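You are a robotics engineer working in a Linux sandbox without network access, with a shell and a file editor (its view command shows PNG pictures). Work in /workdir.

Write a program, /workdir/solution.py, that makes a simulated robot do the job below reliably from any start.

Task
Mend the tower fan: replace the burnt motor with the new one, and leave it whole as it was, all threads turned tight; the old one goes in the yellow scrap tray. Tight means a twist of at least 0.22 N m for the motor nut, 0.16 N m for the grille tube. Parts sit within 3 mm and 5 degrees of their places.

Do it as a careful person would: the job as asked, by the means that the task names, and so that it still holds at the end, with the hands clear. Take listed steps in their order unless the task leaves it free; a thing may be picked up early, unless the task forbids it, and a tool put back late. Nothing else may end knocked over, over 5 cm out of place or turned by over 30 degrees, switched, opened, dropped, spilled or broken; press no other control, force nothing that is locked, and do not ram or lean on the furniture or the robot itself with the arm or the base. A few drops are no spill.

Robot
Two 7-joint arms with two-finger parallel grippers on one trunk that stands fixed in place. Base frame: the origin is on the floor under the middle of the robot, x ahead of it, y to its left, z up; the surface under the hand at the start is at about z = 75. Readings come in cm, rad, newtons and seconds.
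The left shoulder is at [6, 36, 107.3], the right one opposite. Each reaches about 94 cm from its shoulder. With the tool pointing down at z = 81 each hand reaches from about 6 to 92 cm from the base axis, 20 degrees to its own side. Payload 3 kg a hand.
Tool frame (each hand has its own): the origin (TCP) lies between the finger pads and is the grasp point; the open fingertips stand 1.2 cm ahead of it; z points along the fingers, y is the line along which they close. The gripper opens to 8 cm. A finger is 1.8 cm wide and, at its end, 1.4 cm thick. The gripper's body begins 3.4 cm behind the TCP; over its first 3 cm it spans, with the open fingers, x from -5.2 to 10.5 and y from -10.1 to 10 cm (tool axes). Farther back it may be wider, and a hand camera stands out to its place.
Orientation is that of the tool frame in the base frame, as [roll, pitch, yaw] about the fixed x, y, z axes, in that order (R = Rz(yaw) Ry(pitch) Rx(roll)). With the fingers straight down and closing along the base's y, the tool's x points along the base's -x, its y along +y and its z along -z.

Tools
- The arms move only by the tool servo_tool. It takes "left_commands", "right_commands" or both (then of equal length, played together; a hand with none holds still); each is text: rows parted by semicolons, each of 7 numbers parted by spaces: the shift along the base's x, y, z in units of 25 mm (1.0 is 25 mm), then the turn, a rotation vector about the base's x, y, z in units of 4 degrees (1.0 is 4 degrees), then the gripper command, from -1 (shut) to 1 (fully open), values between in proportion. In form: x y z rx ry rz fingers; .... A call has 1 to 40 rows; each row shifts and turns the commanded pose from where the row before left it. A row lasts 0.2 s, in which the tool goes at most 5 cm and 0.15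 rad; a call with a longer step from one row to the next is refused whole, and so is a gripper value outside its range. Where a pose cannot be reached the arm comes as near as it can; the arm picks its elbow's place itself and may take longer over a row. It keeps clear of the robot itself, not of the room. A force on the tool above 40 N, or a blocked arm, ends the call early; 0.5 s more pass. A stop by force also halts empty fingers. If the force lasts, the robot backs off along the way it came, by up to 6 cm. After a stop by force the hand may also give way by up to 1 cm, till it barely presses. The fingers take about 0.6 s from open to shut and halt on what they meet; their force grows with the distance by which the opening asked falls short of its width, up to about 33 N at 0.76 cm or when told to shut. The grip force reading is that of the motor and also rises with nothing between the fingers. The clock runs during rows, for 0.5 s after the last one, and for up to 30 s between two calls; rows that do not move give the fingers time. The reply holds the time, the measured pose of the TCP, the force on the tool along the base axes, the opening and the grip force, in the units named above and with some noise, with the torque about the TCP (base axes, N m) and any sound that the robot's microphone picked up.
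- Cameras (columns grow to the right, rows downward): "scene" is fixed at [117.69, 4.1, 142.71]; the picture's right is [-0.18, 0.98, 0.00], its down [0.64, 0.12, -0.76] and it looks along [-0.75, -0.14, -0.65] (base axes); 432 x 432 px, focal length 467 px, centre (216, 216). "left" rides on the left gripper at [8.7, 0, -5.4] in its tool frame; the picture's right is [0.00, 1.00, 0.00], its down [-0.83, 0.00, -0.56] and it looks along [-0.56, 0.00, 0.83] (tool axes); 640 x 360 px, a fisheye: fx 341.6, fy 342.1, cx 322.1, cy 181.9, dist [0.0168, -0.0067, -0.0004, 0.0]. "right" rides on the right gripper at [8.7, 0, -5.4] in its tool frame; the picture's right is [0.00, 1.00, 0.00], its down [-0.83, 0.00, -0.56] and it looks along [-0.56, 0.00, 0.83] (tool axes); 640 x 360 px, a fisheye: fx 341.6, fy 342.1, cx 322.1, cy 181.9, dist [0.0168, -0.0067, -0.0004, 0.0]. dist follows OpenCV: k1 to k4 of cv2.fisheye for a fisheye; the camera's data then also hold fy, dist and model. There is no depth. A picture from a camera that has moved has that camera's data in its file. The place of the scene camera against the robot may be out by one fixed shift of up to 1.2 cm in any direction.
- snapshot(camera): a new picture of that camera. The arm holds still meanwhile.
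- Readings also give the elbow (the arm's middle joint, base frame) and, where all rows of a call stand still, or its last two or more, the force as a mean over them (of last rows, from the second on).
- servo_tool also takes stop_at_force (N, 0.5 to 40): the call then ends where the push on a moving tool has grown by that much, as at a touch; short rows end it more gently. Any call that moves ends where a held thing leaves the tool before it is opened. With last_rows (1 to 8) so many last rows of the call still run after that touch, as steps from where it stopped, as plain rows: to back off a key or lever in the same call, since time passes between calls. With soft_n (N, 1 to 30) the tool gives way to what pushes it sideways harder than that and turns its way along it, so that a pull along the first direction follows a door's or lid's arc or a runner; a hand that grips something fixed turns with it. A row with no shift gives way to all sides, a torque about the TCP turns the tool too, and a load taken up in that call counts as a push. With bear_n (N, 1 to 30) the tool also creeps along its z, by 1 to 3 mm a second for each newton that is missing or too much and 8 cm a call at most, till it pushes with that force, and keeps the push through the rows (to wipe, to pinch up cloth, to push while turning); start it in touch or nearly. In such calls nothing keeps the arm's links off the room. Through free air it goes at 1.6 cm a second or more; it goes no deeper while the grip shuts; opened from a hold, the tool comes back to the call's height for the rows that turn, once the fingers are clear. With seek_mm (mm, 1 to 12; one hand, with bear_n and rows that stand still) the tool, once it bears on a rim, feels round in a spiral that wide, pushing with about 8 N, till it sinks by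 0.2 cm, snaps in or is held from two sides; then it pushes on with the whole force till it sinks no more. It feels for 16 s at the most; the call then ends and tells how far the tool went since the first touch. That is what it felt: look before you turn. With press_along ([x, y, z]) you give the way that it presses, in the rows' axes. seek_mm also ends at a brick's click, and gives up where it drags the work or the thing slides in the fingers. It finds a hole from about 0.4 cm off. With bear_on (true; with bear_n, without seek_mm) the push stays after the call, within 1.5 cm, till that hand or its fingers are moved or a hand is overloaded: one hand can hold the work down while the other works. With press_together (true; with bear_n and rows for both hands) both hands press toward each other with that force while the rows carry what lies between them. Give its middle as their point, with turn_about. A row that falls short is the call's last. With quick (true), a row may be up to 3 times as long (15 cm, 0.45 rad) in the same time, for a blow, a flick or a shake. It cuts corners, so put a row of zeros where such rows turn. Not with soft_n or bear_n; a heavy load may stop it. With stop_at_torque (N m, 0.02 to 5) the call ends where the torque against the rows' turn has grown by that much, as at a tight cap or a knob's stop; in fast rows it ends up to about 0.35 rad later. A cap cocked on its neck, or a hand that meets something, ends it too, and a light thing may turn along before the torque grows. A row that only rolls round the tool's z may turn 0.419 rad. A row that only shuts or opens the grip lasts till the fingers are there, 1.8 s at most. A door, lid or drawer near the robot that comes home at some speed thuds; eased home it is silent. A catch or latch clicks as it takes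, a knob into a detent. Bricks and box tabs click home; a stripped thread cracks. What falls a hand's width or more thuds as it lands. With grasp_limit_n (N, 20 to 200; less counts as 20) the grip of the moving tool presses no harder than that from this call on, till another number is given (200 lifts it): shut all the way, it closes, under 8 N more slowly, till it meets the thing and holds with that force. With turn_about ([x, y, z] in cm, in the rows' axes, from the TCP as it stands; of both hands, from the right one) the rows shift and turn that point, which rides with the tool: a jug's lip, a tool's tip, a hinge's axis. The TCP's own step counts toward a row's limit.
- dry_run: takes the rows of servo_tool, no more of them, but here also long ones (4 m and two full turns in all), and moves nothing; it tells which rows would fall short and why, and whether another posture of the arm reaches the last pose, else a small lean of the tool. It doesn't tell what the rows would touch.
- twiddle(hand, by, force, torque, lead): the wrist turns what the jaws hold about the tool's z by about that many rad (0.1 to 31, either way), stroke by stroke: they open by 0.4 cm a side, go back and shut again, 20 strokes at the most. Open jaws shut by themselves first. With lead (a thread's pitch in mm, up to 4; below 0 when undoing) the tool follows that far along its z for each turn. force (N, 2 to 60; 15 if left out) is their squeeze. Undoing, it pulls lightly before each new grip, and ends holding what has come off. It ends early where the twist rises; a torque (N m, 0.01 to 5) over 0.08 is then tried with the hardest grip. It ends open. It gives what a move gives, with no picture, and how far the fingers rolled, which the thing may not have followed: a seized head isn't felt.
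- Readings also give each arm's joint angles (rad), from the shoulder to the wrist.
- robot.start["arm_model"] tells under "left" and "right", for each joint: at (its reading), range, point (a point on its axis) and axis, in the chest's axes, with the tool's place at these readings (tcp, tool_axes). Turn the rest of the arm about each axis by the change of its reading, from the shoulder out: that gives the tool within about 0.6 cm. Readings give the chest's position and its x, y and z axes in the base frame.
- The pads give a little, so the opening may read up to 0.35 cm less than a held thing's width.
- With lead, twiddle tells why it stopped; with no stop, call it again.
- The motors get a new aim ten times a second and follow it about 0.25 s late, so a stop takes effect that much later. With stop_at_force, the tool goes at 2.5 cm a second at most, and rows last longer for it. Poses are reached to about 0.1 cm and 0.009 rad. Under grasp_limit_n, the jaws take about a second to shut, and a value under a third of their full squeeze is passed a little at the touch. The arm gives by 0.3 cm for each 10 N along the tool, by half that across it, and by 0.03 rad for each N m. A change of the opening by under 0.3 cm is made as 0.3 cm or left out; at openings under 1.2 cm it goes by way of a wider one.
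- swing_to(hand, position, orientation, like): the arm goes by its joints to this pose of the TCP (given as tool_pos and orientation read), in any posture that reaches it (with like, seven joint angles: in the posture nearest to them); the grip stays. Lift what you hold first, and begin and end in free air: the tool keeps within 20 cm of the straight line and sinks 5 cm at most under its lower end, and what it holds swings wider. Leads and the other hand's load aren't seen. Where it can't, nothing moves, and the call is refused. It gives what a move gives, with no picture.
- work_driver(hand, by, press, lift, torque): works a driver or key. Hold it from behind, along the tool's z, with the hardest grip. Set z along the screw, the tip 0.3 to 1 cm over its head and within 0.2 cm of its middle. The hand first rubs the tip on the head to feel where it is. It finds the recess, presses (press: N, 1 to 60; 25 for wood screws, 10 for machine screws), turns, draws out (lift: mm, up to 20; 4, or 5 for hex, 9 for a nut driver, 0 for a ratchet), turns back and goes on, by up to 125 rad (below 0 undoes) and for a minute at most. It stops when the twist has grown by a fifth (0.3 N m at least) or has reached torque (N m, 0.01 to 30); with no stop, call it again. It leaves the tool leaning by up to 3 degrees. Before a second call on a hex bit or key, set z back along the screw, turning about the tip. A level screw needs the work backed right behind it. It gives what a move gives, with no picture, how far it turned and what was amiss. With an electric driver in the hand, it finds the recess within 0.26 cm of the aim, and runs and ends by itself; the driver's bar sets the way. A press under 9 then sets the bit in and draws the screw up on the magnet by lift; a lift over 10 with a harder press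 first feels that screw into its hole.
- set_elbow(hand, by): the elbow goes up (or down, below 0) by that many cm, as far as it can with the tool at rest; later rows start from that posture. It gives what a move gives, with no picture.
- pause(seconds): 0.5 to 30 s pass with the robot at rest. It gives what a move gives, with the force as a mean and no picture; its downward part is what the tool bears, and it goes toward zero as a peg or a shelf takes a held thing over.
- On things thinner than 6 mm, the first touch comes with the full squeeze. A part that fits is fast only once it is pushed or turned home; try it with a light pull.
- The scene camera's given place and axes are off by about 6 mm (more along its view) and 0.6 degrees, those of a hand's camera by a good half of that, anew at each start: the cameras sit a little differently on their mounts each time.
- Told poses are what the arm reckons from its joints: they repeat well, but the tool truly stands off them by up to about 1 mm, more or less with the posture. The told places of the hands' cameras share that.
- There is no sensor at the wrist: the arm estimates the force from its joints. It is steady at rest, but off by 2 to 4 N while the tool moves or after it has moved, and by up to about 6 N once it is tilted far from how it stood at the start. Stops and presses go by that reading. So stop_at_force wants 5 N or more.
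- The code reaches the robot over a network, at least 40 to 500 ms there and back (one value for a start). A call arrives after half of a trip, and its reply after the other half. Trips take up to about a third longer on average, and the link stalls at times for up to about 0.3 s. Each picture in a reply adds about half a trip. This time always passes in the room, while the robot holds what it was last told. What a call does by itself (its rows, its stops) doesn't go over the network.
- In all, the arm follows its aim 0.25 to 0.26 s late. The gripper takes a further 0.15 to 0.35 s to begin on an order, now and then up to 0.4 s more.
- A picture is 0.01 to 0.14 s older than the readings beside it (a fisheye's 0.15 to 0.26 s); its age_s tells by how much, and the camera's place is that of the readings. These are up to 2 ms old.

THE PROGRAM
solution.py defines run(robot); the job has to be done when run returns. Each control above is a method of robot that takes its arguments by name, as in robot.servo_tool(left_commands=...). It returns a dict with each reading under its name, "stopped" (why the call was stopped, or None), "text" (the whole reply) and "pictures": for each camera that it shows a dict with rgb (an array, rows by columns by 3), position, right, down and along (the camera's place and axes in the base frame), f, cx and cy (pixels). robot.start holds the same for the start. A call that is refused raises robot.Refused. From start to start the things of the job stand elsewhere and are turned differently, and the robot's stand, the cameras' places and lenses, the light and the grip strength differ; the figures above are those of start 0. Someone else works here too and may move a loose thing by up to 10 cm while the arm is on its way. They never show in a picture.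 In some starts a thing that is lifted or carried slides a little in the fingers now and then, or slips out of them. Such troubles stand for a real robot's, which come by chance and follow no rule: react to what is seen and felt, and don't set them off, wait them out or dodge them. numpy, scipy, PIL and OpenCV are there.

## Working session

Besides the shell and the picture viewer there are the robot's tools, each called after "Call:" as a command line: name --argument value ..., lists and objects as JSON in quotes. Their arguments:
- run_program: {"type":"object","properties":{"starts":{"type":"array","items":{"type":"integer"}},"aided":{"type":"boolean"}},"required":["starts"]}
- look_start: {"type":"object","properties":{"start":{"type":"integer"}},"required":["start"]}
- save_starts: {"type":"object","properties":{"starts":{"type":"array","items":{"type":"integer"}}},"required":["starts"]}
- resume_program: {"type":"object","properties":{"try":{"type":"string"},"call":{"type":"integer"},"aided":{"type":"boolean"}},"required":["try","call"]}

Start 0 reads:
time: 0.0
left_tool_pos: [66.57, 15.66, 115.88]
left_orientation: [-3.142, 0.0, 3.141]
left_ft_force: [0.0, 0.0, 0.0]
left_ft_torque: [0.0, 0.0, 0.0]
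left_grip_width: 8.01
left_gripper_force: 0.0
left_joint angles: [0.241, 0.251, 0.098, 1.515, -0.024, 1.377, 0.339]
left_elbow: [21.2, 31.5, 135.89]
right_tool_pos: [51.18, -37.1, 111.57]
right_orientation: [-3.141, 0.0, 3.142]
right_ft_force: [0.0, 0.0, 0.0]
right_ft_torque: [0.0, 0.0, 0.0]
right_grip_width: 8.01
right_gripper_force: 0.0
right_joint angles: [-0.021, -0.321, -0.003, 2.299, 0.0, 1.164, -0.023]
right_elbow: [3.89, -36.01, 139.9]
chest position: [-0.01, 0.0, 107.3]
chest axes: [[1.0, 0.0, 0.0], [0.0, 1.0, 0.0], [0.0, 0.0, 1.0]]
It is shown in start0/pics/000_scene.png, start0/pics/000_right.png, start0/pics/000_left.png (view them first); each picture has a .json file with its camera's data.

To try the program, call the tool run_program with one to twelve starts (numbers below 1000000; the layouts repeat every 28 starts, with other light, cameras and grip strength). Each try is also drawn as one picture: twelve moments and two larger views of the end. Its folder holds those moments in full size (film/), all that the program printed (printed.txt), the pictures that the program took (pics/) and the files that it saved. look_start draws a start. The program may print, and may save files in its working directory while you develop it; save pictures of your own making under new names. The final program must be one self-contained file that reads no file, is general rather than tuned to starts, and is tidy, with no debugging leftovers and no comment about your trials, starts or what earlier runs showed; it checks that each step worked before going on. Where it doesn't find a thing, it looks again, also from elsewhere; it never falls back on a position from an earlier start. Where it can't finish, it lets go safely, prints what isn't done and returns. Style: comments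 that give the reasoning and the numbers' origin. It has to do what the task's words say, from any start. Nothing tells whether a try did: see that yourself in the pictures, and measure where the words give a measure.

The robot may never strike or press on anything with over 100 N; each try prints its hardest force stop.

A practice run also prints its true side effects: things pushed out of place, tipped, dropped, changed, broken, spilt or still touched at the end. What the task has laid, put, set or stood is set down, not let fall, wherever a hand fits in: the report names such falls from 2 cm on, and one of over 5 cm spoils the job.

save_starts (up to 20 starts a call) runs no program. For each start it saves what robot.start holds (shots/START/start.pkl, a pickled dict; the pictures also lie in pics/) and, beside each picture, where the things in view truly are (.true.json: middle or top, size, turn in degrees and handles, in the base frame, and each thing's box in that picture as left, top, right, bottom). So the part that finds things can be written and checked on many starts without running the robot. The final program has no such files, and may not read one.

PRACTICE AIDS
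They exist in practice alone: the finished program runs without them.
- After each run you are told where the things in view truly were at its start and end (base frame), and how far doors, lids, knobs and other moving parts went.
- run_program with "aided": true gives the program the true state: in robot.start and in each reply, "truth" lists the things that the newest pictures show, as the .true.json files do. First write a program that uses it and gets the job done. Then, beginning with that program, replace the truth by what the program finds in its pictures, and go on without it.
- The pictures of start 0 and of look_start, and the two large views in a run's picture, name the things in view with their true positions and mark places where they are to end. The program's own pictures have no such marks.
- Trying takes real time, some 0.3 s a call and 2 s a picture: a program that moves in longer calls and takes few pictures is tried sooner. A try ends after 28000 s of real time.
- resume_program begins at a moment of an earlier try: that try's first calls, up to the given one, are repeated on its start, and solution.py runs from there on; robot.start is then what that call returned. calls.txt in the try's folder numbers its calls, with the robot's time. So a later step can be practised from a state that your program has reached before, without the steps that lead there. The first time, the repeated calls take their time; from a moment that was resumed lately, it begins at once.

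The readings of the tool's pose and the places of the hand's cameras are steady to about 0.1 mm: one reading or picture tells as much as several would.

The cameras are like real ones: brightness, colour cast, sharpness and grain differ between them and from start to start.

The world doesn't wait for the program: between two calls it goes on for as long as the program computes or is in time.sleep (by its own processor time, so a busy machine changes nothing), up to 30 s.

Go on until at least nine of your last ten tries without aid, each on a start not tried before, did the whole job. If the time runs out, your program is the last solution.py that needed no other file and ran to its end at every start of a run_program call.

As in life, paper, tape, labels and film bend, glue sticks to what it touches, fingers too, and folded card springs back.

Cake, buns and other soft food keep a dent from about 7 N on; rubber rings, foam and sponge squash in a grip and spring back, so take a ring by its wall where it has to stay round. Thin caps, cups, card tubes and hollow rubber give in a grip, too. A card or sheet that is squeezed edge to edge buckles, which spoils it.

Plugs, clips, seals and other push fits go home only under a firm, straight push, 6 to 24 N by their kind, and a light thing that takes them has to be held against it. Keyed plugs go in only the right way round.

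```bash
cd /workdir; ls -laR . | head -50; nproc; free -g; python3 -c "import cv2, scipy, numpy, PIL; print(cv2.__version__, scipy.__version__, numpy.__version__, PIL.__version__)"; python3 --version; cat start0/pics/*.json
```

```text
.:
total 16
drwxr-xr-x  4 agent agent 4096 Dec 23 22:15 .
drwxr-xr-x 22 root  root  4096 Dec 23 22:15 ..
drwxr-xr-x  2 agent agent 4096 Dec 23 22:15 pics
drwxr-xr-x  3 agent agent 4096 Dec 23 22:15 start0

./pics:
total 8
drwxr-xr-x 2 agent agent 4096 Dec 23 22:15 .
drwxr-xr-x 4 agent agent 4096 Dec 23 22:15 ..

./start0:
total 12
drwxr-xr-x 3 agent agent 4096 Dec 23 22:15 .
drwxr-xr-x 4 agent agent 4096 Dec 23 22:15 ..
drwxr-xr-x 2 agent agent 4096 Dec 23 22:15 pics

./start0/pics:
total 884
drwxr-xr-x 2 agent agent   4096 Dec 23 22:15 .
drwxr-xr-x 3 agent agent   4096 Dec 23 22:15 ..
-rw-r--r-- 1 agent agent    263 Jan  1  1970 000_left.json
-rw-r--r-- 1 agent agent 255062 Jan  1  1970 000_left.png
-rw-r--r-- 1 agent agent    266 Jan  1  1970 000_right.json
-rw-r--r-- 1 agent agent 302071 Jan  1  1970 000_right.png
-rw-r--r-- 1 agent agent    195 Jan  1  1970 000_scene.json
-rw-r--r-- 1 agent agent 319597 Jan  1  1970 000_scene.png
2
               total        used        free      shared  buff/cache   available
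Mem:               3           0           3           0           0           3
Swap:              0           0           0
4.12.0 1.16.1 2.3.5 12.3.0
Python 3.13.15
{"position": [58.03, 15.6, 121.19], "right": [-0.0006, 1.0, 0.0009], "down": [0.8268, 0.0, 0.5626], "along": [0.5626, 0.0011, -0.8268], "f": 341.6, "cx": 322.1, "cy": 181.9, "fy": 342.1, "dist": [0.0168, -0.0067, -0.0004, 0.0], "model": "fisheye", "age_s": 0.164}{"position": [42.5, -37.08, 117.0], "right": [-0.0006, 1.0, 0.0005], "down": [0.8268, 0.0002, 0.5625], "along": [0.5625, 0.0008, -0.8268], "f": 341.6, "cx": 322.1, "cy": 181.9, "fy": 342.1, "dist": [0.0168, -0.0067, -0.0004, 0.0], "model": "fisheye", "age_s": 0.161}{"position": [117.69, 4.1, 142.71], "right": [-0.1789, 0.9839, 0.0], "down": [0.6367, 0.1157, -0.7624], "along": [-0.7501, -0.1364, -0.6471], "f": 467.1, "cx": 216.0, "cy": 216.0, "age_s": 0.075}
```

View /workdir/start0/pics/000_scene.png

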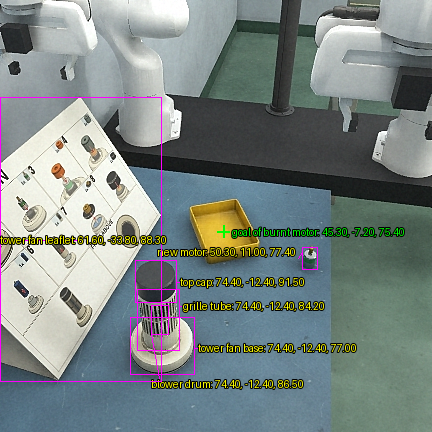

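View /workdir/start0/pics/000_right.png

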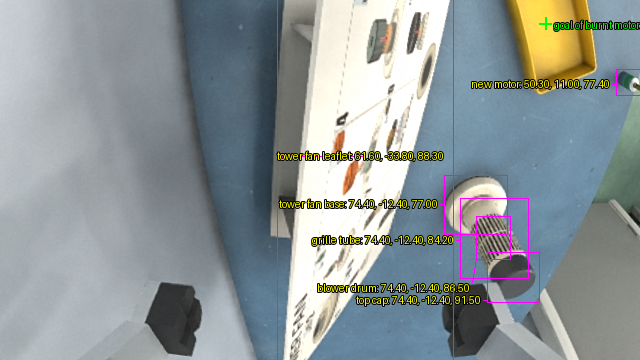

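View /workdir/start0/pics/000_left.png

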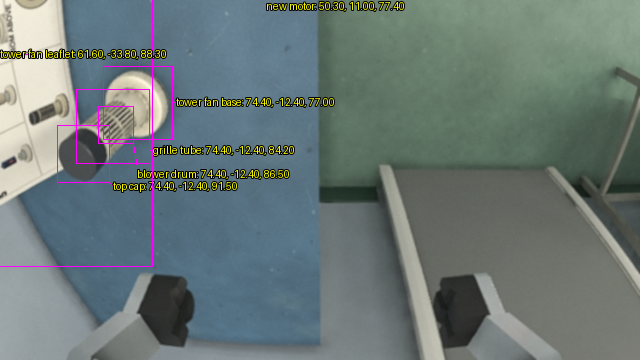

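Call:
save_starts --starts '[0,1,2,3,4,5,6,7,8,9,10,11,12,13,14,15,16,17,18,19]'

```text
shots/0: start.pkl, pics/000_scene.true.json, pics/000_right.true.json, pics/000_left.true.json
shots/1: start.pkl, pics/000_scene.true.json, pics/000_right.true.json, pics/000_left.true.json
shots/2: start.pkl, pics/000_scene.true.json, pics/000_right.true.json, pics/000_left.true.json
shots/3: start.pkl, pics/000_scene.true.json, pics/000_right.true.json, pics/000_left.true.json
shots/4: start.pkl, pics/000_scene.true.json, pics/000_right.true.json, pics/000_left.true.json
shots/5: start.pkl, pics/000_scene.true.json, pics/000_right.true.json, pics/000_left.true.json
shots/6: start.pkl, pics/000_scene.true.json, pics/000_right.true.json, pics/000_left.true.json
shots/7: start.pkl, pics/000_scene.true.json, pics/000_right.true.json, pics/000_left.true.json
shots/8: start.pkl, pics/000_scene.true.json, pics/000_right.true.json, pics/000_left.true.json
shots/9: start.pkl, pics/000_scene.true.json, pics/000_right.true.json, pics/000_left.true.json
shots/10: start.pkl, pics/000_scene.true.json, pics/000_right.true.json, pics/000_left.true.json
shots/11: start.pkl, pics/000_scene.true.json, pics/000_right.true.json, pics/000_left.true.json
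shots/12: start.pkl, pics/000_scene.true.json, pics/000_right.true.json, pics/000_left.true.json
shots/13: start.pkl, pics/000_scene.true.json, pics/000_right.true.json, pics/000_left.true.json
shots/14: start.pkl, pics/000_scene.true.json, pics/000_right.true.json, pics/000_left.true.json
shots/15: start.pkl, pics/000_scene.true.json, pics/000_right.true.json, pics/000_left.true.json
shots/16: start.pkl, pics/000_scene.true.json, pics/000_right.true.json, pics/000_left.true.json
shots/17: start.pkl, pics/000_scene.true.json, pics/000_right.true.json, pics/000_left.true.json
shots/18: start.pkl, pics/000_scene.true.json, pics/000_right.true.json, pics/000_left.true.json
shots/19: start.pkl, pics/000_scene.true.json, pics/000_right.true.json, pics/000_left.true.json
```

```bash
cd /workdir; ls -R shots/0; cat shots/0/pics/000_scene.true.json; echo; python3 -c "
import pickle
s=pickle.load(open('shots/0/start.pkl','rb'))
for k,v in s.items():
    if k=='pictures':
        for c,p in v.items(): print(c,{kk:(vv.shape if kk=='rgb' else vv) for kk,vv in p.items()})
    else: print(k,repr(v))
"
```

```text
shots/0:
pics
start.pkl

shots/0/pics:
000_left.json
000_left.png
000_left.true.json
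000_right.json
000_right.png
000_right.true.json
000_scene.json
000_scene.png
000_scene.true.json
{"time_s": 0.0, "things": [{"name": "tower fan base", "centre": [74.4, -12.4, 77.0], "size": [10.4, 10.4, 4.0], "yaw": 161.0, "tilt": 0, "foot_top_z": [75.0, 79.0], "box": [130, 317, 194, 374]}, {"name": "new motor", "centre": [50.3, 11.0, 77.4], "size": [2.4, 2.4, 4.8], "yaw": 161.0, "tilt": 0, "foot_top_z": [75.0, 79.8], "box": [302, 247, 317, 269]}, {"name": "blower drum", "centre": [74.4, -12.4, 86.5], "size": [4.1, 4.1, 10.3], "yaw": 161.0, "tilt": 0, "foot_top_z": [81.4, 91.7], "box": [151, 305, 168, 334]}, {"name": "grille tube", "centre": [74.4, -12.4, 84.2], "size": [5.7, 5.7, 13.2], "yaw": 161.0, "tilt": 0, "foot_top_z": [77.6, 90.8], "box": [137, 289, 179, 350]}, {"name": "top cap", "centre": [74.4, -12.4, 91.5], "size": [5.8, 5.8, 2.9], "yaw": 161.0, "tilt": 0, "foot_top_z": [90.0, 92.9], "box": [135, 260, 176, 302]}, {"name": "yellow scrap tray", "top": [45.3, -7.2, 75.4], "size": [13.8, 9.8], "yaw": -153.0}, {"name": "tower fan leaflet", "centre": [61.6, -33.8, 88.3], "size": [42.0, 19.3, 26.5], "yaw": 173.0, "tilt": 0, "foot_top_z": [75.0, 101.5], "box": [0, 97, 161, 381]}]}
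stopped None
text 'time: 0.0\nleft_tool_pos: [66.57, 15.66, 115.88]\nleft_orientation: [-3.142, 0.0, 3.141]\nleft_ft_force: [0.0, 0.0, 0.0]\nleft_ft_torque: [0.0, 0.0, 0.0]\nleft_grip_width: 8.01\nleft_gripper_force: 0.0\nleft_joint angles: [0.241, 0.251, 0.098, 1.515, -0.024, 1.377, 0.339]\nleft_elbow: [21.2, 31.5, 135.89]\nright_tool_pos: [51.18, -37.1, 111.57]\nright_orientation: [-3.141, 0.0, 3.142]\nright_ft_force: [0.0, 0.0, 0.0]\nright_ft_torque: [0.0, 0.0, 0.0]\nright_grip_width: 8.01\nright_gripper_force: 0.0\nright_joint angles: [-0.021, -0.321, -0.003, 2.299, 0.0, 1.164, -0.023]\nright_elbow: [3.89, -36.01, 139.9]\nchest position: [-0.01, 0.0, 107.3]\nchest axes: [[1.0, 0.0, 0.0], [0.0, 1.0, 0.0], [0.0, 0.0, 1.0]]'
time 0.0
left_tool_pos [66.57, 15.66, 115.88]
left_orientation [-3.142, 0.0, 3.141]
left_ft_force [0.0, 0.0, 0.0]
left_ft_torque [0.0, 0.0, 0.0]
left_grip_width 8.01
left_gripper_force 0.0
left_joint angles [0.241, 0.251, 0.098, 1.515, -0.024, 1.377, 0.339]
left_elbow [21.2, 31.5, 135.89]
right_tool_pos [51.18, -37.1, 111.57]
right_orientation [-3.141, 0.0, 3.142]
right_ft_force [0.0, 0.0, 0.0]
right_ft_torque [0.0, 0.0, 0.0]
right_grip_width 8.01
right_gripper_force 0.0
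right_joint angles [-0.021, -0.321, -0.003, 2.299, 0.0, 1.164, -0.023]
right_elbow [3.89, -36.01, 139.9]
chest position [-0.01, 0.0, 107.3]
chest axes [[1.0, 0.0, 0.0], [0.0, 1.0, 0.0], [0.0, 0.0, 1.0]]
scene {'position': array([117.69,   4.1 , 142.71]), 'right': array([-0.1789,  0.9839,  0.    ]), 'down': array([ 0.6367,  0.1157, -0.7624]), 'along': array([-0.7501, -0.1364, -0.6471]), 'f': 467.1, 'cx': 216.0, 'cy': 216.0, 'age_s': 0.075, 'rgb': (432, 432, 3)}
right {'position': array([ 42.5 , -37.08, 117.  ]), 'right': array([-6.e-04,  1.e+00,  5.e-04]), 'down': array([8.268e-01, 2.000e-04, 5.625e-01]), 'along': array([ 5.625e-01,  8.000e-04, -8.268e-01]), 'f': 341.6, 'cx': 322.1, 'cy': 181.9, 'fy': 342.1, 'dist': array([ 0.0168, -0.0067, -0.0004,  0.    ]), 'model': 'fisheye', 'age_s': 0.161, 'rgb': (360, 640, 3)}
left {'position': array([ 58.03,  15.6 , 121.19]), 'right': array([-6.e-04,  1.e+00,  9.e-04]), 'down': array([0.8268, 0.    , 0.5626]), 'along': array([ 0.5626,  0.0011, -0.8268]), 'f': 341.6, 'cx': 322.1, 'cy': 181.9, 'fy': 342.1, 'dist': array([ 0.0168, -0.0067, -0.0004,  0.    ]), 'model': 'fisheye', 'age_s': 0.164, 'rgb': (360, 640, 3)}
arm_model {'left': {'at': [0.24033, 0.25063, 0.09704, 1.51477, -0.02513, 1.37706, 0.33929], 'range': [[-2.86234, 2.86234], [-1.72788, 1.72788], [-2.86234, 2.86234], [0.10472, 3.03687], [-2.86234, 2.86234], [-0.57596, 3.12414], [-3.64774, 2.07694]], 'point': [[6.0, 36.0, 0.0], [6.0, 36.0, 0.0], [13.61, 34.13, 30.61], [21.15, 31.46, 28.57], [58.25, 18.6, 29.28], [58.25, 18.6, 29.28], [66.55, 15.67, 18.59]], 'axis': [[0.0, 0.0, -1.0], [0.238, 0.9713, 0.0], [-0.241, 0.0591, -0.9687], [0.328, 0.9444, -0.024], [-0.9255, 0.3264, 0.1923], [0.3327, 0.943, 0.0006], [-0.0004, -0.0005, 1.0]], 'slides': [False, False, False, False, False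, False, False], 'tcp': [66.56, 15.68, 8.59], 'tool_axes': [[-1.0, -0.0001, -0.0004], [-0.0001, 1.0, 0.0005], [0.0004, 0.0005, -1.0]]}, 'right': {'at': [-0.02129, -0.32062, -0.00262, 2.29808, -0.00052, 1.16396, -0.02339], 'range': [[-2.86234, 2.86234], [-1.72788, 1.72788], [-2.86234, 2.86234], [0.10472, 3.03687], [-2.86234, 2.86234], [-0.57596, 3.12414], [-3.64774, 2.07694]], 'point': [[6.0, -36.0, 0.0], [6.0, -36.0, 0.0], [-3.96, -35.79, 29.99], [3.87, -35.98, 32.59], [42.39, -36.89, 24.98], [42.39, -36.89, 24.98], [51.19, -37.09, 14.28]], 'axis': [[0.0, 0.0, 1.0], [0.0212, 0.9998, 0.0], [-0.3151, 0.0067, 0.949], [0.0237, 0.9997, 0.0008], [0.9182, -0.0215, -0.3956], [0.0236, 0.9997, 0.0004], [0.0002, 0.0004, -1.0]], 'slides': [False, False, False, False, False, False, False], 'tcp': [51.19, -37.08, 4.28], 'tool_axes': [[-1.0, 0.0001, -0.0002], [0.0001, 1.0, 0.0004], [0.0002, 0.0004, -1.0]]}}
```

Call:
save_starts --starts '[20,21,22,23,24,25,26,27,28,29,30,31,32,33,34,35,36,37,38,39]'

```text
shots/20: start.pkl, pics/000_scene.true.json, pics/000_right.true.json, pics/000_left.true.json
shots/21: start.pkl, pics/000_scene.true.json, pics/000_right.true.json, pics/000_left.true.json
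shots/22: start.pkl, pics/000_scene.true.json, pics/000_right.true.json, pics/000_left.true.json
shots/23: start.pkl, pics/000_scene.true.json, pics/000_right.true.json, pics/000_left.true.json
shots/24: start.pkl, pics/000_scene.true.json, pics/000_right.true.json, pics/000_left.true.json
shots/25: start.pkl, pics/000_scene.true.json, pics/000_right.true.json, pics/000_left.true.json
shots/26: start.pkl, pics/000_scene.true.json, pics/000_right.true.json, pics/000_left.true.json
shots/27: start.pkl, pics/000_scene.true.json, pics/000_right.true.json, pics/000_left.true.json
shots/28: start.pkl, pics/000_scene.true.json, pics/000_right.true.json, pics/000_left.true.json
shots/29: start.pkl, pics/000_scene.true.json, pics/000_right.true.json, pics/000_left.true.json
shots/30: start.pkl, pics/000_scene.true.json, pics/000_right.true.json, pics/000_left.true.json
shots/31: start.pkl, pics/000_scene.true.json, pics/000_right.true.json, pics/000_left.true.json
shots/32: start.pkl, pics/000_scene.true.json, pics/000_right.true.json, pics/000_left.true.json
shots/33: start.pkl, pics/000_scene.true.json, pics/000_right.true.json, pics/000_left.true.json
shots/34: start.pkl, pics/000_scene.true.json, pics/000_right.true.json, pics/000_left.true.json
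shots/35: start.pkl, pics/000_scene.true.json, pics/000_right.true.json, pics/000_left.true.json
shots/36: start.pkl, pics/000_scene.true.json, pics/000_right.true.json, pics/000_left.true.json
shots/37: start.pkl, pics/000_scene.true.json, pics/000_right.true.json, pics/000_left.true.json
shots/38: start.pkl, pics/000_scene.true.json, pics/000_right.true.json, pics/000_left.true.json
shots/39: start.pkl, pics/000_scene.true.json, pics/000_right.true.json, pics/000_left.true.json
```

```bash
cd /workdir; mkdir -p v; cat > ov.py <<'E'
import pickle,json,cv2,numpy as np
ims=[]
for s in range(30):
    st=pickle.load(open(f'shots/{s}/start.pkl','rb'))
    th={}
    for c in ['left','right','scene']:
        for t in json.load(open(f'shots/{s}/pics/000_{c}.true.json'))['things']: th[t['name']]=t
    print(s,'L',st['left_tool_pos'],'R',st['right_tool_pos'],'cam',st['scene']['position'],st['scene']['f'], st['chest position'])
    for n,t in th.items():
        print('    ',n,t.get('centre',t.get('top')),t['size'],t['yaw'],t.get('foot_top_z'))
    im=st['scene']['rgb'].copy()
    cv2.putText(im,str(s),(5,25),0,0.8,(255,0,0),2)
    ims.append(im)
for k in range(3):
    a=ims[k*12:k*12+12]
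    while len(a)<12:a.append(np.zeros_like(ims[0]))
    cv2.imwrite(f'v/ov{k}.png',np.vstack([np.hstack(a[i*4:i*4+4]) for i in range(3)])[:,:,::-1])
E
python3 ov.py > v/ov.txt; head -70 v/ov.txt
```

```text
Traceback (most recent call last):
  File "/workdir/ov.py", line 8, in <module>
    print(s,'L',st['left_tool_pos'],'R',st['right_tool_pos'],'cam',st['scene']['position'],st['scene']['f'], st['chest position'])
                                                                   ~~^^^^^^^^^
KeyError: 'scene'
```

```bash
cd /workdir; sed -i "s/st\['scene'\]/st['pictures']['scene']/g" ov.py; python3 ov.py > v/ov.txt; head -90 v/ov.txt
```

```text
0 L [66.57, 15.66, 115.88] R [51.18, -37.1, 111.57] cam [117.69   4.1  142.71] 467.1 [-0.01, 0.0, 107.3]
     tower fan base [74.4, -12.4, 77.0] [10.4, 10.4, 4.0] 161.0 [75.0, 79.0]
     new motor [50.3, 11.0, 77.4] [2.4, 2.4, 4.8] 161.0 [75.0, 79.8]
     blower drum [74.4, -12.4, 86.5] [4.1, 4.1, 10.3] 161.0 [81.4, 91.7]
     grille tube [74.4, -12.4, 84.2] [5.7, 5.7, 13.2] 161.0 [77.6, 90.8]
     top cap [74.4, -12.4, 91.5] [5.8, 5.8, 2.9] 161.0 [90.0, 92.9]
     yellow scrap tray [45.3, -7.2, 75.4] [13.8, 9.8] -153.0 None
     tower fan leaflet [61.6, -33.8, 88.3] [42.0, 19.3, 26.5] 173.0 [75.0, 101.5]
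1 L [46.43, 24.53, 111.34] R [62.38, -27.34, 107.8] cam [ 74.69  86.67 106.09] 404.5 [-0.0, 0.01, 107.31]
     tower fan base [74.3, 4.8, 77.0] [10.4, 10.4, 4.0] -137.0 [75.0, 79.0]
     new motor [68.3, 20.1, 77.4] [2.4, 2.4, 4.8] -168.0 [75.0, 79.8]
     blower drum [74.3, 4.8, 86.5] [4.1, 4.1, 10.3] -137.0 [81.4, 91.7]
     grille tube [74.3, 4.8, 84.2] [5.7, 5.7, 13.2] -137.0 [77.6, 90.8]
     top cap [74.3, 4.8, 91.5] [5.8, 5.8, 2.9] -137.0 [90.0, 92.9]
     yellow scrap tray [54.6, 0.3, 76.7] [15.0, 11.0, 3.5] -122.0 [75.0, 78.5]
2 L [50.7, 29.24, 116.37] R [52.47, -20.22, 114.24] cam [ 67.66 -77.65 113.89] 412.8 [0.02, 0.01, 107.3]
     tower fan base [73.9, 12.1, 77.0] [10.4, 10.4, 4.0] -81.0 [75.0, 79.0]
     new motor [64.0, 0.3, 77.4] [2.4, 2.4, 4.8] 99.0 [75.0, 79.8]
     blower drum [73.9, 12.1, 86.5] [4.1, 4.1, 10.3] -81.0 [81.4, 91.7]
     grille tube [73.9, 12.1, 84.2] [5.7, 5.7, 13.2] -81.0 [77.6, 90.8]
     top cap [73.9, 12.1, 91.5] [5.8, 5.8, 2.9] -81.0 [90.0, 92.9]
     yellow scrap tray [80.3, -10.0, 75.4] [13.8, 9.8] -64.0 None
3 L [53.35, 30.31, 113.13] R [54.65, -20.14, 110.4] cam [ 10.54  -5.31 150.96] 422.1 [-0.0, -0.01, 107.3]
     tower fan base [77.0, 13.6, 77.0] [10.4, 10.4, 4.0] -151.0 [75.0, 79.0]
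     new motor [63.4, 12.8, 77.4] [2.4, 2.4, 4.8] 68.0 [75.0, 79.8]
     blower drum [77.0, 13.6, 86.5] [4.1, 4.1, 10.3] -151.0 [81.4, 91.7]
     grille tube [77.0, 13.6, 84.2] [5.7, 5.7, 13.2] -151.0 [77.6, 90.8]
     top cap [77.0, 13.6, 91.5] [5.8, 5.8, 2.9] -151.0 [90.0, 92.9]
     yellow scrap tray [59.5, -8.2, 76.7] [15.0, 11.0, 3.5] -170.0 [75.0, 78.5]
4 L [48.35, 29.27, 111.7] R [65.16, -11.94, 109.15] cam [ 82.4   92.52 106.92] 448.9 [0.02, 0.01, 107.29]
     tower fan base [73.5, 18.3, 77.0] [10.4, 10.4, 4.0] -117.0 [75.0, 79.0]
     new motor [65.1, 27.5, 77.4] [2.4, 2.4, 4.8] 106.0 [75.0, 79.8]
     blower drum [73.5, 18.3, 86.5] [4.1, 4.1, 10.3] -117.0 [81.4, 91.7]
     grille tube [73.5, 18.3, 84.2] [5.7, 5.7, 13.2] -117.0 [77.6, 90.8]
     top cap [73.5, 18.3, 91.5] [5.8, 5.8, 2.9] -117.0 [90.0, 92.9]
     yellow scrap tray [66.0, -9.6, 76.7] [15.0, 11.0, 3.5] -107.0 [75.0, 78.5]
5 L [49.59, 34.85, 115.1] R [63.69, -22.67, 108.09] cam [ 20.75 -63.9  109.13] 464.1 [0.0, 0.01, 107.31]
     tower fan base [77.6, 14.5, 77.0] [10.4, 10.4, 4.0] -130.0 [75.0, 79.0]
     new motor [68.7, 3.0, 77.4] [2.4, 2.4, 4.8] 144.0 [75.0, 79.8]
     blower drum [77.6, 14.5, 86.5] [4.1, 4.1, 10.3] -130.0 [81.4, 91.7]
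     grille tube [77.6, 14.5, 84.2] [5.7, 5.7, 13.2] -130.0 [77.6, 90.8]
     top cap [77.6, 14.5, 91.5] [5.8, 5.8, 2.9] -130.0 [90.0, 92.9]
     yellow scrap tray [78.2, -18.7, 76.7] [15.0, 11.0, 3.5] 116.0 [75.0, 78.5]
6 L [59.2, 31.18, 118.3] R [64.87, -20.59, 117.52] cam [  47.89 -108.78  117.51] 593.5 [0.01, -0.01, 107.29]
     tower fan base [75.0, 11.3, 77.0] [10.4, 10.4, 4.0] -54.0 [75.0, 79.0]
     new motor [61.0, -18.0, 77.4] [2.4, 2.4, 4.8] -4.0 [75.0, 79.8]
     blower drum [75.0, 11.3, 86.5] [4.1, 4.1, 10.3] -54.0 [81.4, 91.7]
     grille tube [75.0, 11.3, 84.2] [5.7, 5.7, 13.2] -54.0 [77.6, 90.8]
     top cap [75.0, 11.3, 91.5] [5.8, 5.8, 2.9] -54.0 [90.0, 92.9]
     yellow scrap tray [73.8, -11.4, 76.7] [15.0, 11.0, 3.5] 49.0 [75.0, 78.5]
7 L [60.37, 28.92, 116.43] R [62.47, -12.46, 114.18] cam [  47.51 -141.68  128.91] 593.5 [0.0, 0.01, 107.31]
     tower fan base [76.5, 12.2, 77.0] [10.4, 10.4, 4.0] -33.0 [75.0, 79.0]
     new motor [85.0, 1.5, 77.4] [2.4, 2.4, 4.8] 45.0 [75.0, 79.8]
     blower drum [76.5, 12.2, 86.5] [4.1, 4.1, 10.3] -33.0 [81.4, 91.7]
     grille tube [76.5, 12.2, 84.2] [5.7, 5.7, 13.2] -33.0 [77.6, 90.8]
     top cap [76.5, 12.2, 91.5] [5.8, 5.8, 2.9] -33.0 [90.0, 92.9]
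     yellow scrap tray [77.6, -12.9, 76.7] [15.0, 11.0, 3.5] -110.0 [75.0, 78.5]
8 L [43.97, 27.47, 112.58] R [61.88, -21.49, 116.13] cam [ 20.41 -72.31 109.09] 479.0 [-0.02, -0.01, 107.31]
     tower fan base [79.2, 10.0, 77.0] [10.4, 10.4, 4.0] -129.0 [75.0, 79.0]
     new motor [62.0, -7.7, 77.4] [2.4, 2.4, 4.8] -3.0 [75.0, 79.8]
     blower drum [79.2, 10.0, 86.5] [4.1, 4.1, 10.3] -129.0 [81.4, 91.7]
     grille tube [79.2, 10.0, 84.2] [5.7, 5.7, 13.2] -129.0 [77.6, 90.8]
     top cap [79.2, 10.0, 91.5] [5.8, 5.8, 2.9] -129.0 [90.0, 92.9]
     yellow scrap tray [82.2, -25.3, 75.4] [13.8, 9.8] -81.0 None
9 L [63.82, 26.6, 111.76] R [67.24, -18.48, 117.36] cam [  5.95 -89.52 125.86] 593.5 [-0.01, -0.01, 107.31]
     tower fan base [79.2, 10.6, 77.0] [10.4, 10.4, 4.0] -96.0 [75.0, 79.0]
     new motor [78.3, -5.4, 77.4] [2.4, 2.4, 4.8] -17.0 [75.0, 79.8]
     blower drum [79.2, 10.6, 86.5] [4.1, 4.1, 10.3] -96.0 [81.4, 91.7]
     grille tube [79.2, 10.6, 84.2] [5.7, 5.7, 13.2] -96.0 [77.6, 90.8]
     top cap [79.2, 10.6, 91.5] [5.8, 5.8, 2.9] -96.0 [90.0, 92.9]
     yellow scrap tray [79.8, -19.7, 76.7] [15.0, 11.0, 3.5] -121.0 [75.0, 78.5]
10 L [54.6, 36.83, 115.65] R [57.81, -14.31, 108.84] cam [ 20.98 -90.36 122.96] 593.5 [-0.02, -0.0, 107.28]
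     tower fan base [66.3, 15.4, 77.0] [10.4, 10.4, 4.0] -149.0 [75.0, 79.0]
     new motor [88.3, 5.5, 77.4] [2.4, 2.4, 4.8] -74.0 [75.0, 79.8]
     blower drum [66.3, 15.4, 86.5] [4.1, 4.1, 10.3] -149.0 [81.4, 91.7]
     grille tube [66.3, 15.4, 84.2] [5.7, 5.7, 13.2] -149.0 [77.6, 90.8]
     top cap [66.3, 15.4, 91.5] [5.8, 5.8, 2.9] -149.0 [90.0, 92.9]
     yellow scrap tray [77.4, -6.9, 76.7] [15.0, 11.0, 3.5] -46.0 [75.0, 78.5]
11 L [62.33, 22.91, 114.27] R [51.11, -23.57, 112.85] cam [  28.16 -145.85  132.81] 593.5 [-0.0, -0.01, 107.28]
     tower fan base [72.9, 6.4, 77.0] [10.4, 10.4, 4.0] -121.0 [75.0, 79.0]
     new motor [60.0, -0.1, 77.4] [2.4, 2.4, 4.8] 125.0 [75.0, 79.8]
     blower drum [72.9, 6.4, 86.5] [4.1, 4.1, 10.3] -121.0 [81.4, 91.7]
     grille tube [72.9, 6.4, 84.2] [5.7, 5.7, 13.2] -121.0 [77.6, 90.8]
     top cap [72.9, 6.4, 91.5] [5.8, 5.8, 2.9] -121.0 [90.0, 92.9]
     yellow scrap tray [68.3, -12.5, 76.7] [15.0, 11.0, 3.5] -102.0 [75.0, 78.5]
12 L [53.72, 28.56, 108.42] R [54.84, -21.81, 113.76] cam [ 87.72  84.98 114.43] 415.2 [0.0, 0.0, 107.29]
     tower fan base [74.6, 8.4, 77.0] [10.4, 10.4, 4.0] -57.0 [75.0, 79.0]
     new motor [64.9, 13.6, 77.4] [2.4, 2.4, 4.8] -34.0 [75.0, 79.8]
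     blower drum [74.6, 8.4, 86.5] [4.1, 4.1, 10.3] -57.0 [81.4, 91.7]
     grille tube [74.6, 8.4, 84.2] [5.7, 5.7, 13.2] -57.0 [77.6, 90.8]
```

```bash
cd /workdir; grep -E "^[0-9]|base|motor|tray|leaflet" v/ov.txt | sed -n '50,200p' | cut -c1-110
```

```text
12 L [53.72, 28.56, 108.42] R [54.84, -21.81, 113.76] cam [ 87.72  84.98 114.43] 415.2 [0.0, 0.0, 107.29]
     tower fan base [74.6, 8.4, 77.0] [10.4, 10.4, 4.0] -57.0 [75.0, 79.0]
     new motor [64.9, 13.6, 77.4] [2.4, 2.4, 4.8] -34.0 [75.0, 79.8]
     yellow scrap tray [54.7, -5.3, 76.7] [15.0, 11.0, 3.5] -142.0 [75.0, 78.5]
13 L [54.17, 40.89, 116.65] R [53.26, -15.98, 111.45] cam [ 17.74 -94.29 119.45] 593.5 [0.01, 0.0, 107.32]
     tower fan base [66.1, 15.8, 77.0] [10.4, 10.4, 4.0] -137.0 [75.0, 79.0]
     new motor [76.4, 27.1, 77.4] [2.4, 2.4, 4.8] -55.0 [75.0, 79.8]
     yellow scrap tray [75.4, -4.5, 76.7] [15.0, 11.0, 3.5] -129.0 [75.0, 78.5]
14 L [60.38, 13.73, 109.31] R [46.49, -31.52, 113.5] cam [ -6.6   -0.97 151.25] 211.9 [0.0, 0.01, 107.3]
     tower fan base [62.5, -15.6, 77.0] [10.4, 10.4, 4.0] 170.0 [75.0, 79.0]
     new motor [52.1, -12.0, 77.4] [2.4, 2.4, 4.8] 75.0 [75.0, 79.8]
     yellow scrap tray [54.8, 3.7, 76.7] [15.0, 11.0, 3.5] -102.0 [75.0, 78.5]
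     tower fan leaflet [67.0, -36.7, 88.3] [42.0, 19.3, 26.5] 169.0 [75.0, 101.5]
15 L [58.8, 12.45, 116.61] R [50.99, -37.87, 116.61] cam [ -7.05   0.34 150.38] 168.2 [-0.02, -0.01, 107.3]
     tower fan base [75.0, -14.1, 77.0] [10.4, 10.4, 4.0] -120.0 [75.0, 79.0]
     new motor [59.6, -3.0, 77.4] [2.4, 2.4, 4.8] -131.0 [75.0, 79.8]
     yellow scrap tray [46.5, -12.4, 75.4] [13.8, 9.8] -163.0 None
     tower fan leaflet [73.2, -40.3, 88.3] [42.0, 19.3, 26.5] 178.0 [75.0, 101.5]
16 L [52.71, 15.86, 115.86] R [51.76, -27.43, 111.23] cam [ 51.57 -63.06 149.77] 548.5 [-0.01, 0.03, 107.31]
     tower fan base [78.0, -2.5, 77.0] [10.4, 10.4, 4.0] -122.0 [75.0, 79.0]
     new motor [77.2, 9.4, 77.4] [2.4, 2.4, 4.8] 179.0 [75.0, 79.8]
     yellow scrap tray [71.9, -23.9, 76.7] [15.0, 11.0, 3.5] -72.0 [75.0, 78.5]
17 L [48.52, 36.1, 117.97] R [55.66, -15.96, 110.66] cam [ 27.5  -97.14 126.74] 593.5 [0.01, -0.0, 107.3]
     tower fan base [78.9, 16.0, 77.0] [10.4, 10.4, 4.0] -57.0 [75.0, 79.0]
     new motor [69.3, -3.7, 77.4] [2.4, 2.4, 4.8] 57.0 [75.0, 79.8]
     yellow scrap tray [86.6, -7.3, 75.4] [13.8, 9.8] 88.0 None
18 L [55.97, 35.49, 108.27] R [60.06, -15.76, 110.6] cam [  63.2  -241.15  176.44] 593.5 [0.01, -0.01, 107.31]
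     tower fan base [73.7, 17.0, 77.0] [10.4, 10.4, 4.0] -120.0 [75.0, 79.0]
     new motor [64.3, 3.9, 77.4] [2.4, 2.4, 4.8] -88.0 [75.0, 79.8]
     yellow scrap tray [78.7, -1.5, 76.7] [15.0, 11.0, 3.5] -119.0 [75.0, 78.5]
19 L [55.49, 26.72, 117.58] R [58.87, -22.44, 113.36] cam [   4.57 -185.08  156.27] 593.5 [0.01, -0.0, 107.29]
     tower fan base [70.1, 6.5, 77.0] [10.4, 10.4, 4.0] -76.0 [75.0, 79.0]
     new motor [68.8, -5.5, 77.4] [2.4, 2.4, 4.8] 50.0 [75.0, 79.8]
     yellow scrap tray [75.8, -18.3, 76.7] [15.0, 11.0, 3.5] -73.0 [75.0, 78.5]
20 L [45.66, 31.05, 112.67] R [63.84, -10.21, 112.11] cam [ 17.37 -43.45 117.13] 468.1 [0.0, 0.01, 107.3]
     tower fan base [82.5, 29.3, 77.0] [10.4, 10.4, 4.0] -5.0 [75.0, 79.0]
     new motor [75.5, 14.1, 77.4] [2.4, 2.4, 4.8] -64.0 [75.0, 79.8]
     yellow scrap tray [81.6, -4.1, 76.7] [15.0, 11.0, 3.5] -101.0 [75.0, 78.5]
21 L [48.79, 21.26, 116.08] R [53.15, -15.42, 111.53] cam [ 50.75 -77.36 107.01] 541.9 [-0.0, -0.01, 107.31]
     tower fan base [75.6, 5.7, 77.0] [10.4, 10.4, 4.0] -139.0 [75.0, 79.0]
     new motor [62.8, -11.2, 77.4] [2.4, 2.4, 4.8] 63.0 [75.0, 79.8]
     yellow scrap tray [74.4, -15.1, 76.7] [15.0, 11.0, 3.5] -88.0 [75.0, 78.5]
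22 L [49.53, 18.08, 109.05] R [44.93, -28.96, 112.3] cam [ -9.18  81.6  127.73] 593.5 [0.0, -0.0, 107.3]
     tower fan base [77.8, -13.0, 77.0] [10.4, 10.4, 4.0] -123.0 [75.0, 79.0]
     new motor [46.0, 6.7, 77.4] [2.4, 2.4, 4.8] -112.0 [75.0, 79.8]
     yellow scrap tray [60.2, 2.2, 76.7] [15.0, 11.0, 3.5] -117.0 [75.0, 78.5]
     tower fan leaflet [72.9, -41.1, 88.3] [42.0, 19.3, 26.5] 178.0 [75.0, 101.5]
23 L [54.0, 35.3, 109.38] R [66.13, -12.57, 115.91] cam [ -6.57  -0.2  151.2 ] 214.9 [0.01, 0.0, 107.31]
     tower fan base [76.4, 15.3, 77.0] [10.4, 10.4, 4.0] -30.0 [75.0, 79.0]
     new motor [88.9, 8.4, 77.4] [2.4, 2.4, 4.8] -36.0 [75.0, 79.8]
     yellow scrap tray [82.8, -8.6, 76.7] [15.0, 11.0, 3.5] -82.0 [75.0, 78.5]
24 L [54.4, 42.42, 110.67] R [51.64, -11.48, 116.14] cam [  9.37 -84.02 117.86] 593.5 [-0.01, 0.01, 107.32]
     tower fan base [78.9, 27.6, 77.0] [10.4, 10.4, 4.0] -159.0 [75.0, 79.0]
     new motor [65.8, 7.2, 77.4] [2.4, 2.4, 4.8] 14.0 [75.0, 79.8]
     yellow scrap tray [75.7, -9.1, 75.4] [13.8, 9.8] -111.0 None
25 L [57.01, 25.77, 115.17] R [64.84, -25.89, 113.57] cam [-46.34   9.36 123.54] 593.5 [0.01, 0.01, 107.31]
     tower fan base [70.6, 11.0, 77.0] [10.4, 10.4, 4.0] -162.0 [75.0, 79.0]
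     new motor [55.8, 8.1, 77.4] [2.4, 2.4, 4.8] 84.0 [75.0, 79.8]
     yellow scrap tray [60.8, -11.0, 76.7] [15.0, 11.0, 3.5] -144.0 [75.0, 78.5]
26 L [54.1, 38.42, 117.77] R [61.88, -3.93, 117.17] cam [ 45.49 -60.58 109.1 ] 504.0 [-0.0, -0.02, 107.3]
     tower fan base [73.2, 24.9, 77.0] [10.4, 10.4, 4.0] -33.0 [75.0, 79.0]
     new motor [84.0, 16.1, 77.4] [2.4, 2.4, 4.8] 167.0 [75.0, 79.8]
     yellow scrap tray [76.8, -1.5, 76.7] [15.0, 11.0, 3.5] -114.0 [75.0, 78.5]
27 L [46.74, 24.31, 113.78] R [62.37, -25.53, 107.73] cam [ 88.25  83.15 176.05] 593.5 [0.0, 0.0, 107.29]
     tower fan base [73.2, 9.6, 77.0] [10.4, 10.4, 4.0] -147.0 [75.0, 79.0]
     new motor [63.5, 23.6, 77.4] [2.4, 2.4, 4.8] 55.0 [75.0, 79.8]
     yellow scrap tray [54.9, -4.7, 76.7] [15.0, 11.0, 3.5] -151.0 [75.0, 78.5]
     tower fan leaflet [88.1, -4.7, 88.3] [42.0, 19.3, 26.5] -135.0 [75.0, 101.5]
28 L [64.95, 20.97, 112.08] R [53.56, -27.09, 117.16] cam [130.42  22.69 108.75] 474.6 [0.01, -0.01, 107.33]
     tower fan base [74.4, -12.4, 77.0] [10.4, 10.4, 4.0] 161.0 [75.0, 79.0]
     new motor [50.3, 11.0, 77.4] [2.4, 2.4, 4.8] 161.0 [75.0, 79.8]
     yellow scrap tray [45.3, -7.2, 75.4] [13.8, 9.8] -153.0 None
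     tower fan leaflet [61.6, -33.8, 88.3] [42.0, 19.3, 26.5] 173.0 [75.0, 101.5]
29 L [52.19, 19.63, 109.57] R [64.85, -24.16, 108.96] cam [ 14.9    1.28 154.76] 523.4 [0.0, -0.01, 107.29]
     tower fan base [74.3, 4.8, 77.0] [10.4, 10.4, 4.0] -137.0 [75.0, 79.0]
     new motor [68.3, 20.1, 77.4] [2.4, 2.4, 4.8] -168.0 [75.0, 79.8]
     yellow scrap tray [54.6, 0.3, 76.7] [15.0, 11.0, 3.5] -122.0 [75.0, 78.5]
     tower fan leaflet [98.9, -9.5, 88.3] [42.0, 19.3, 26.5] -128.0 [75.0, 101.5]
```

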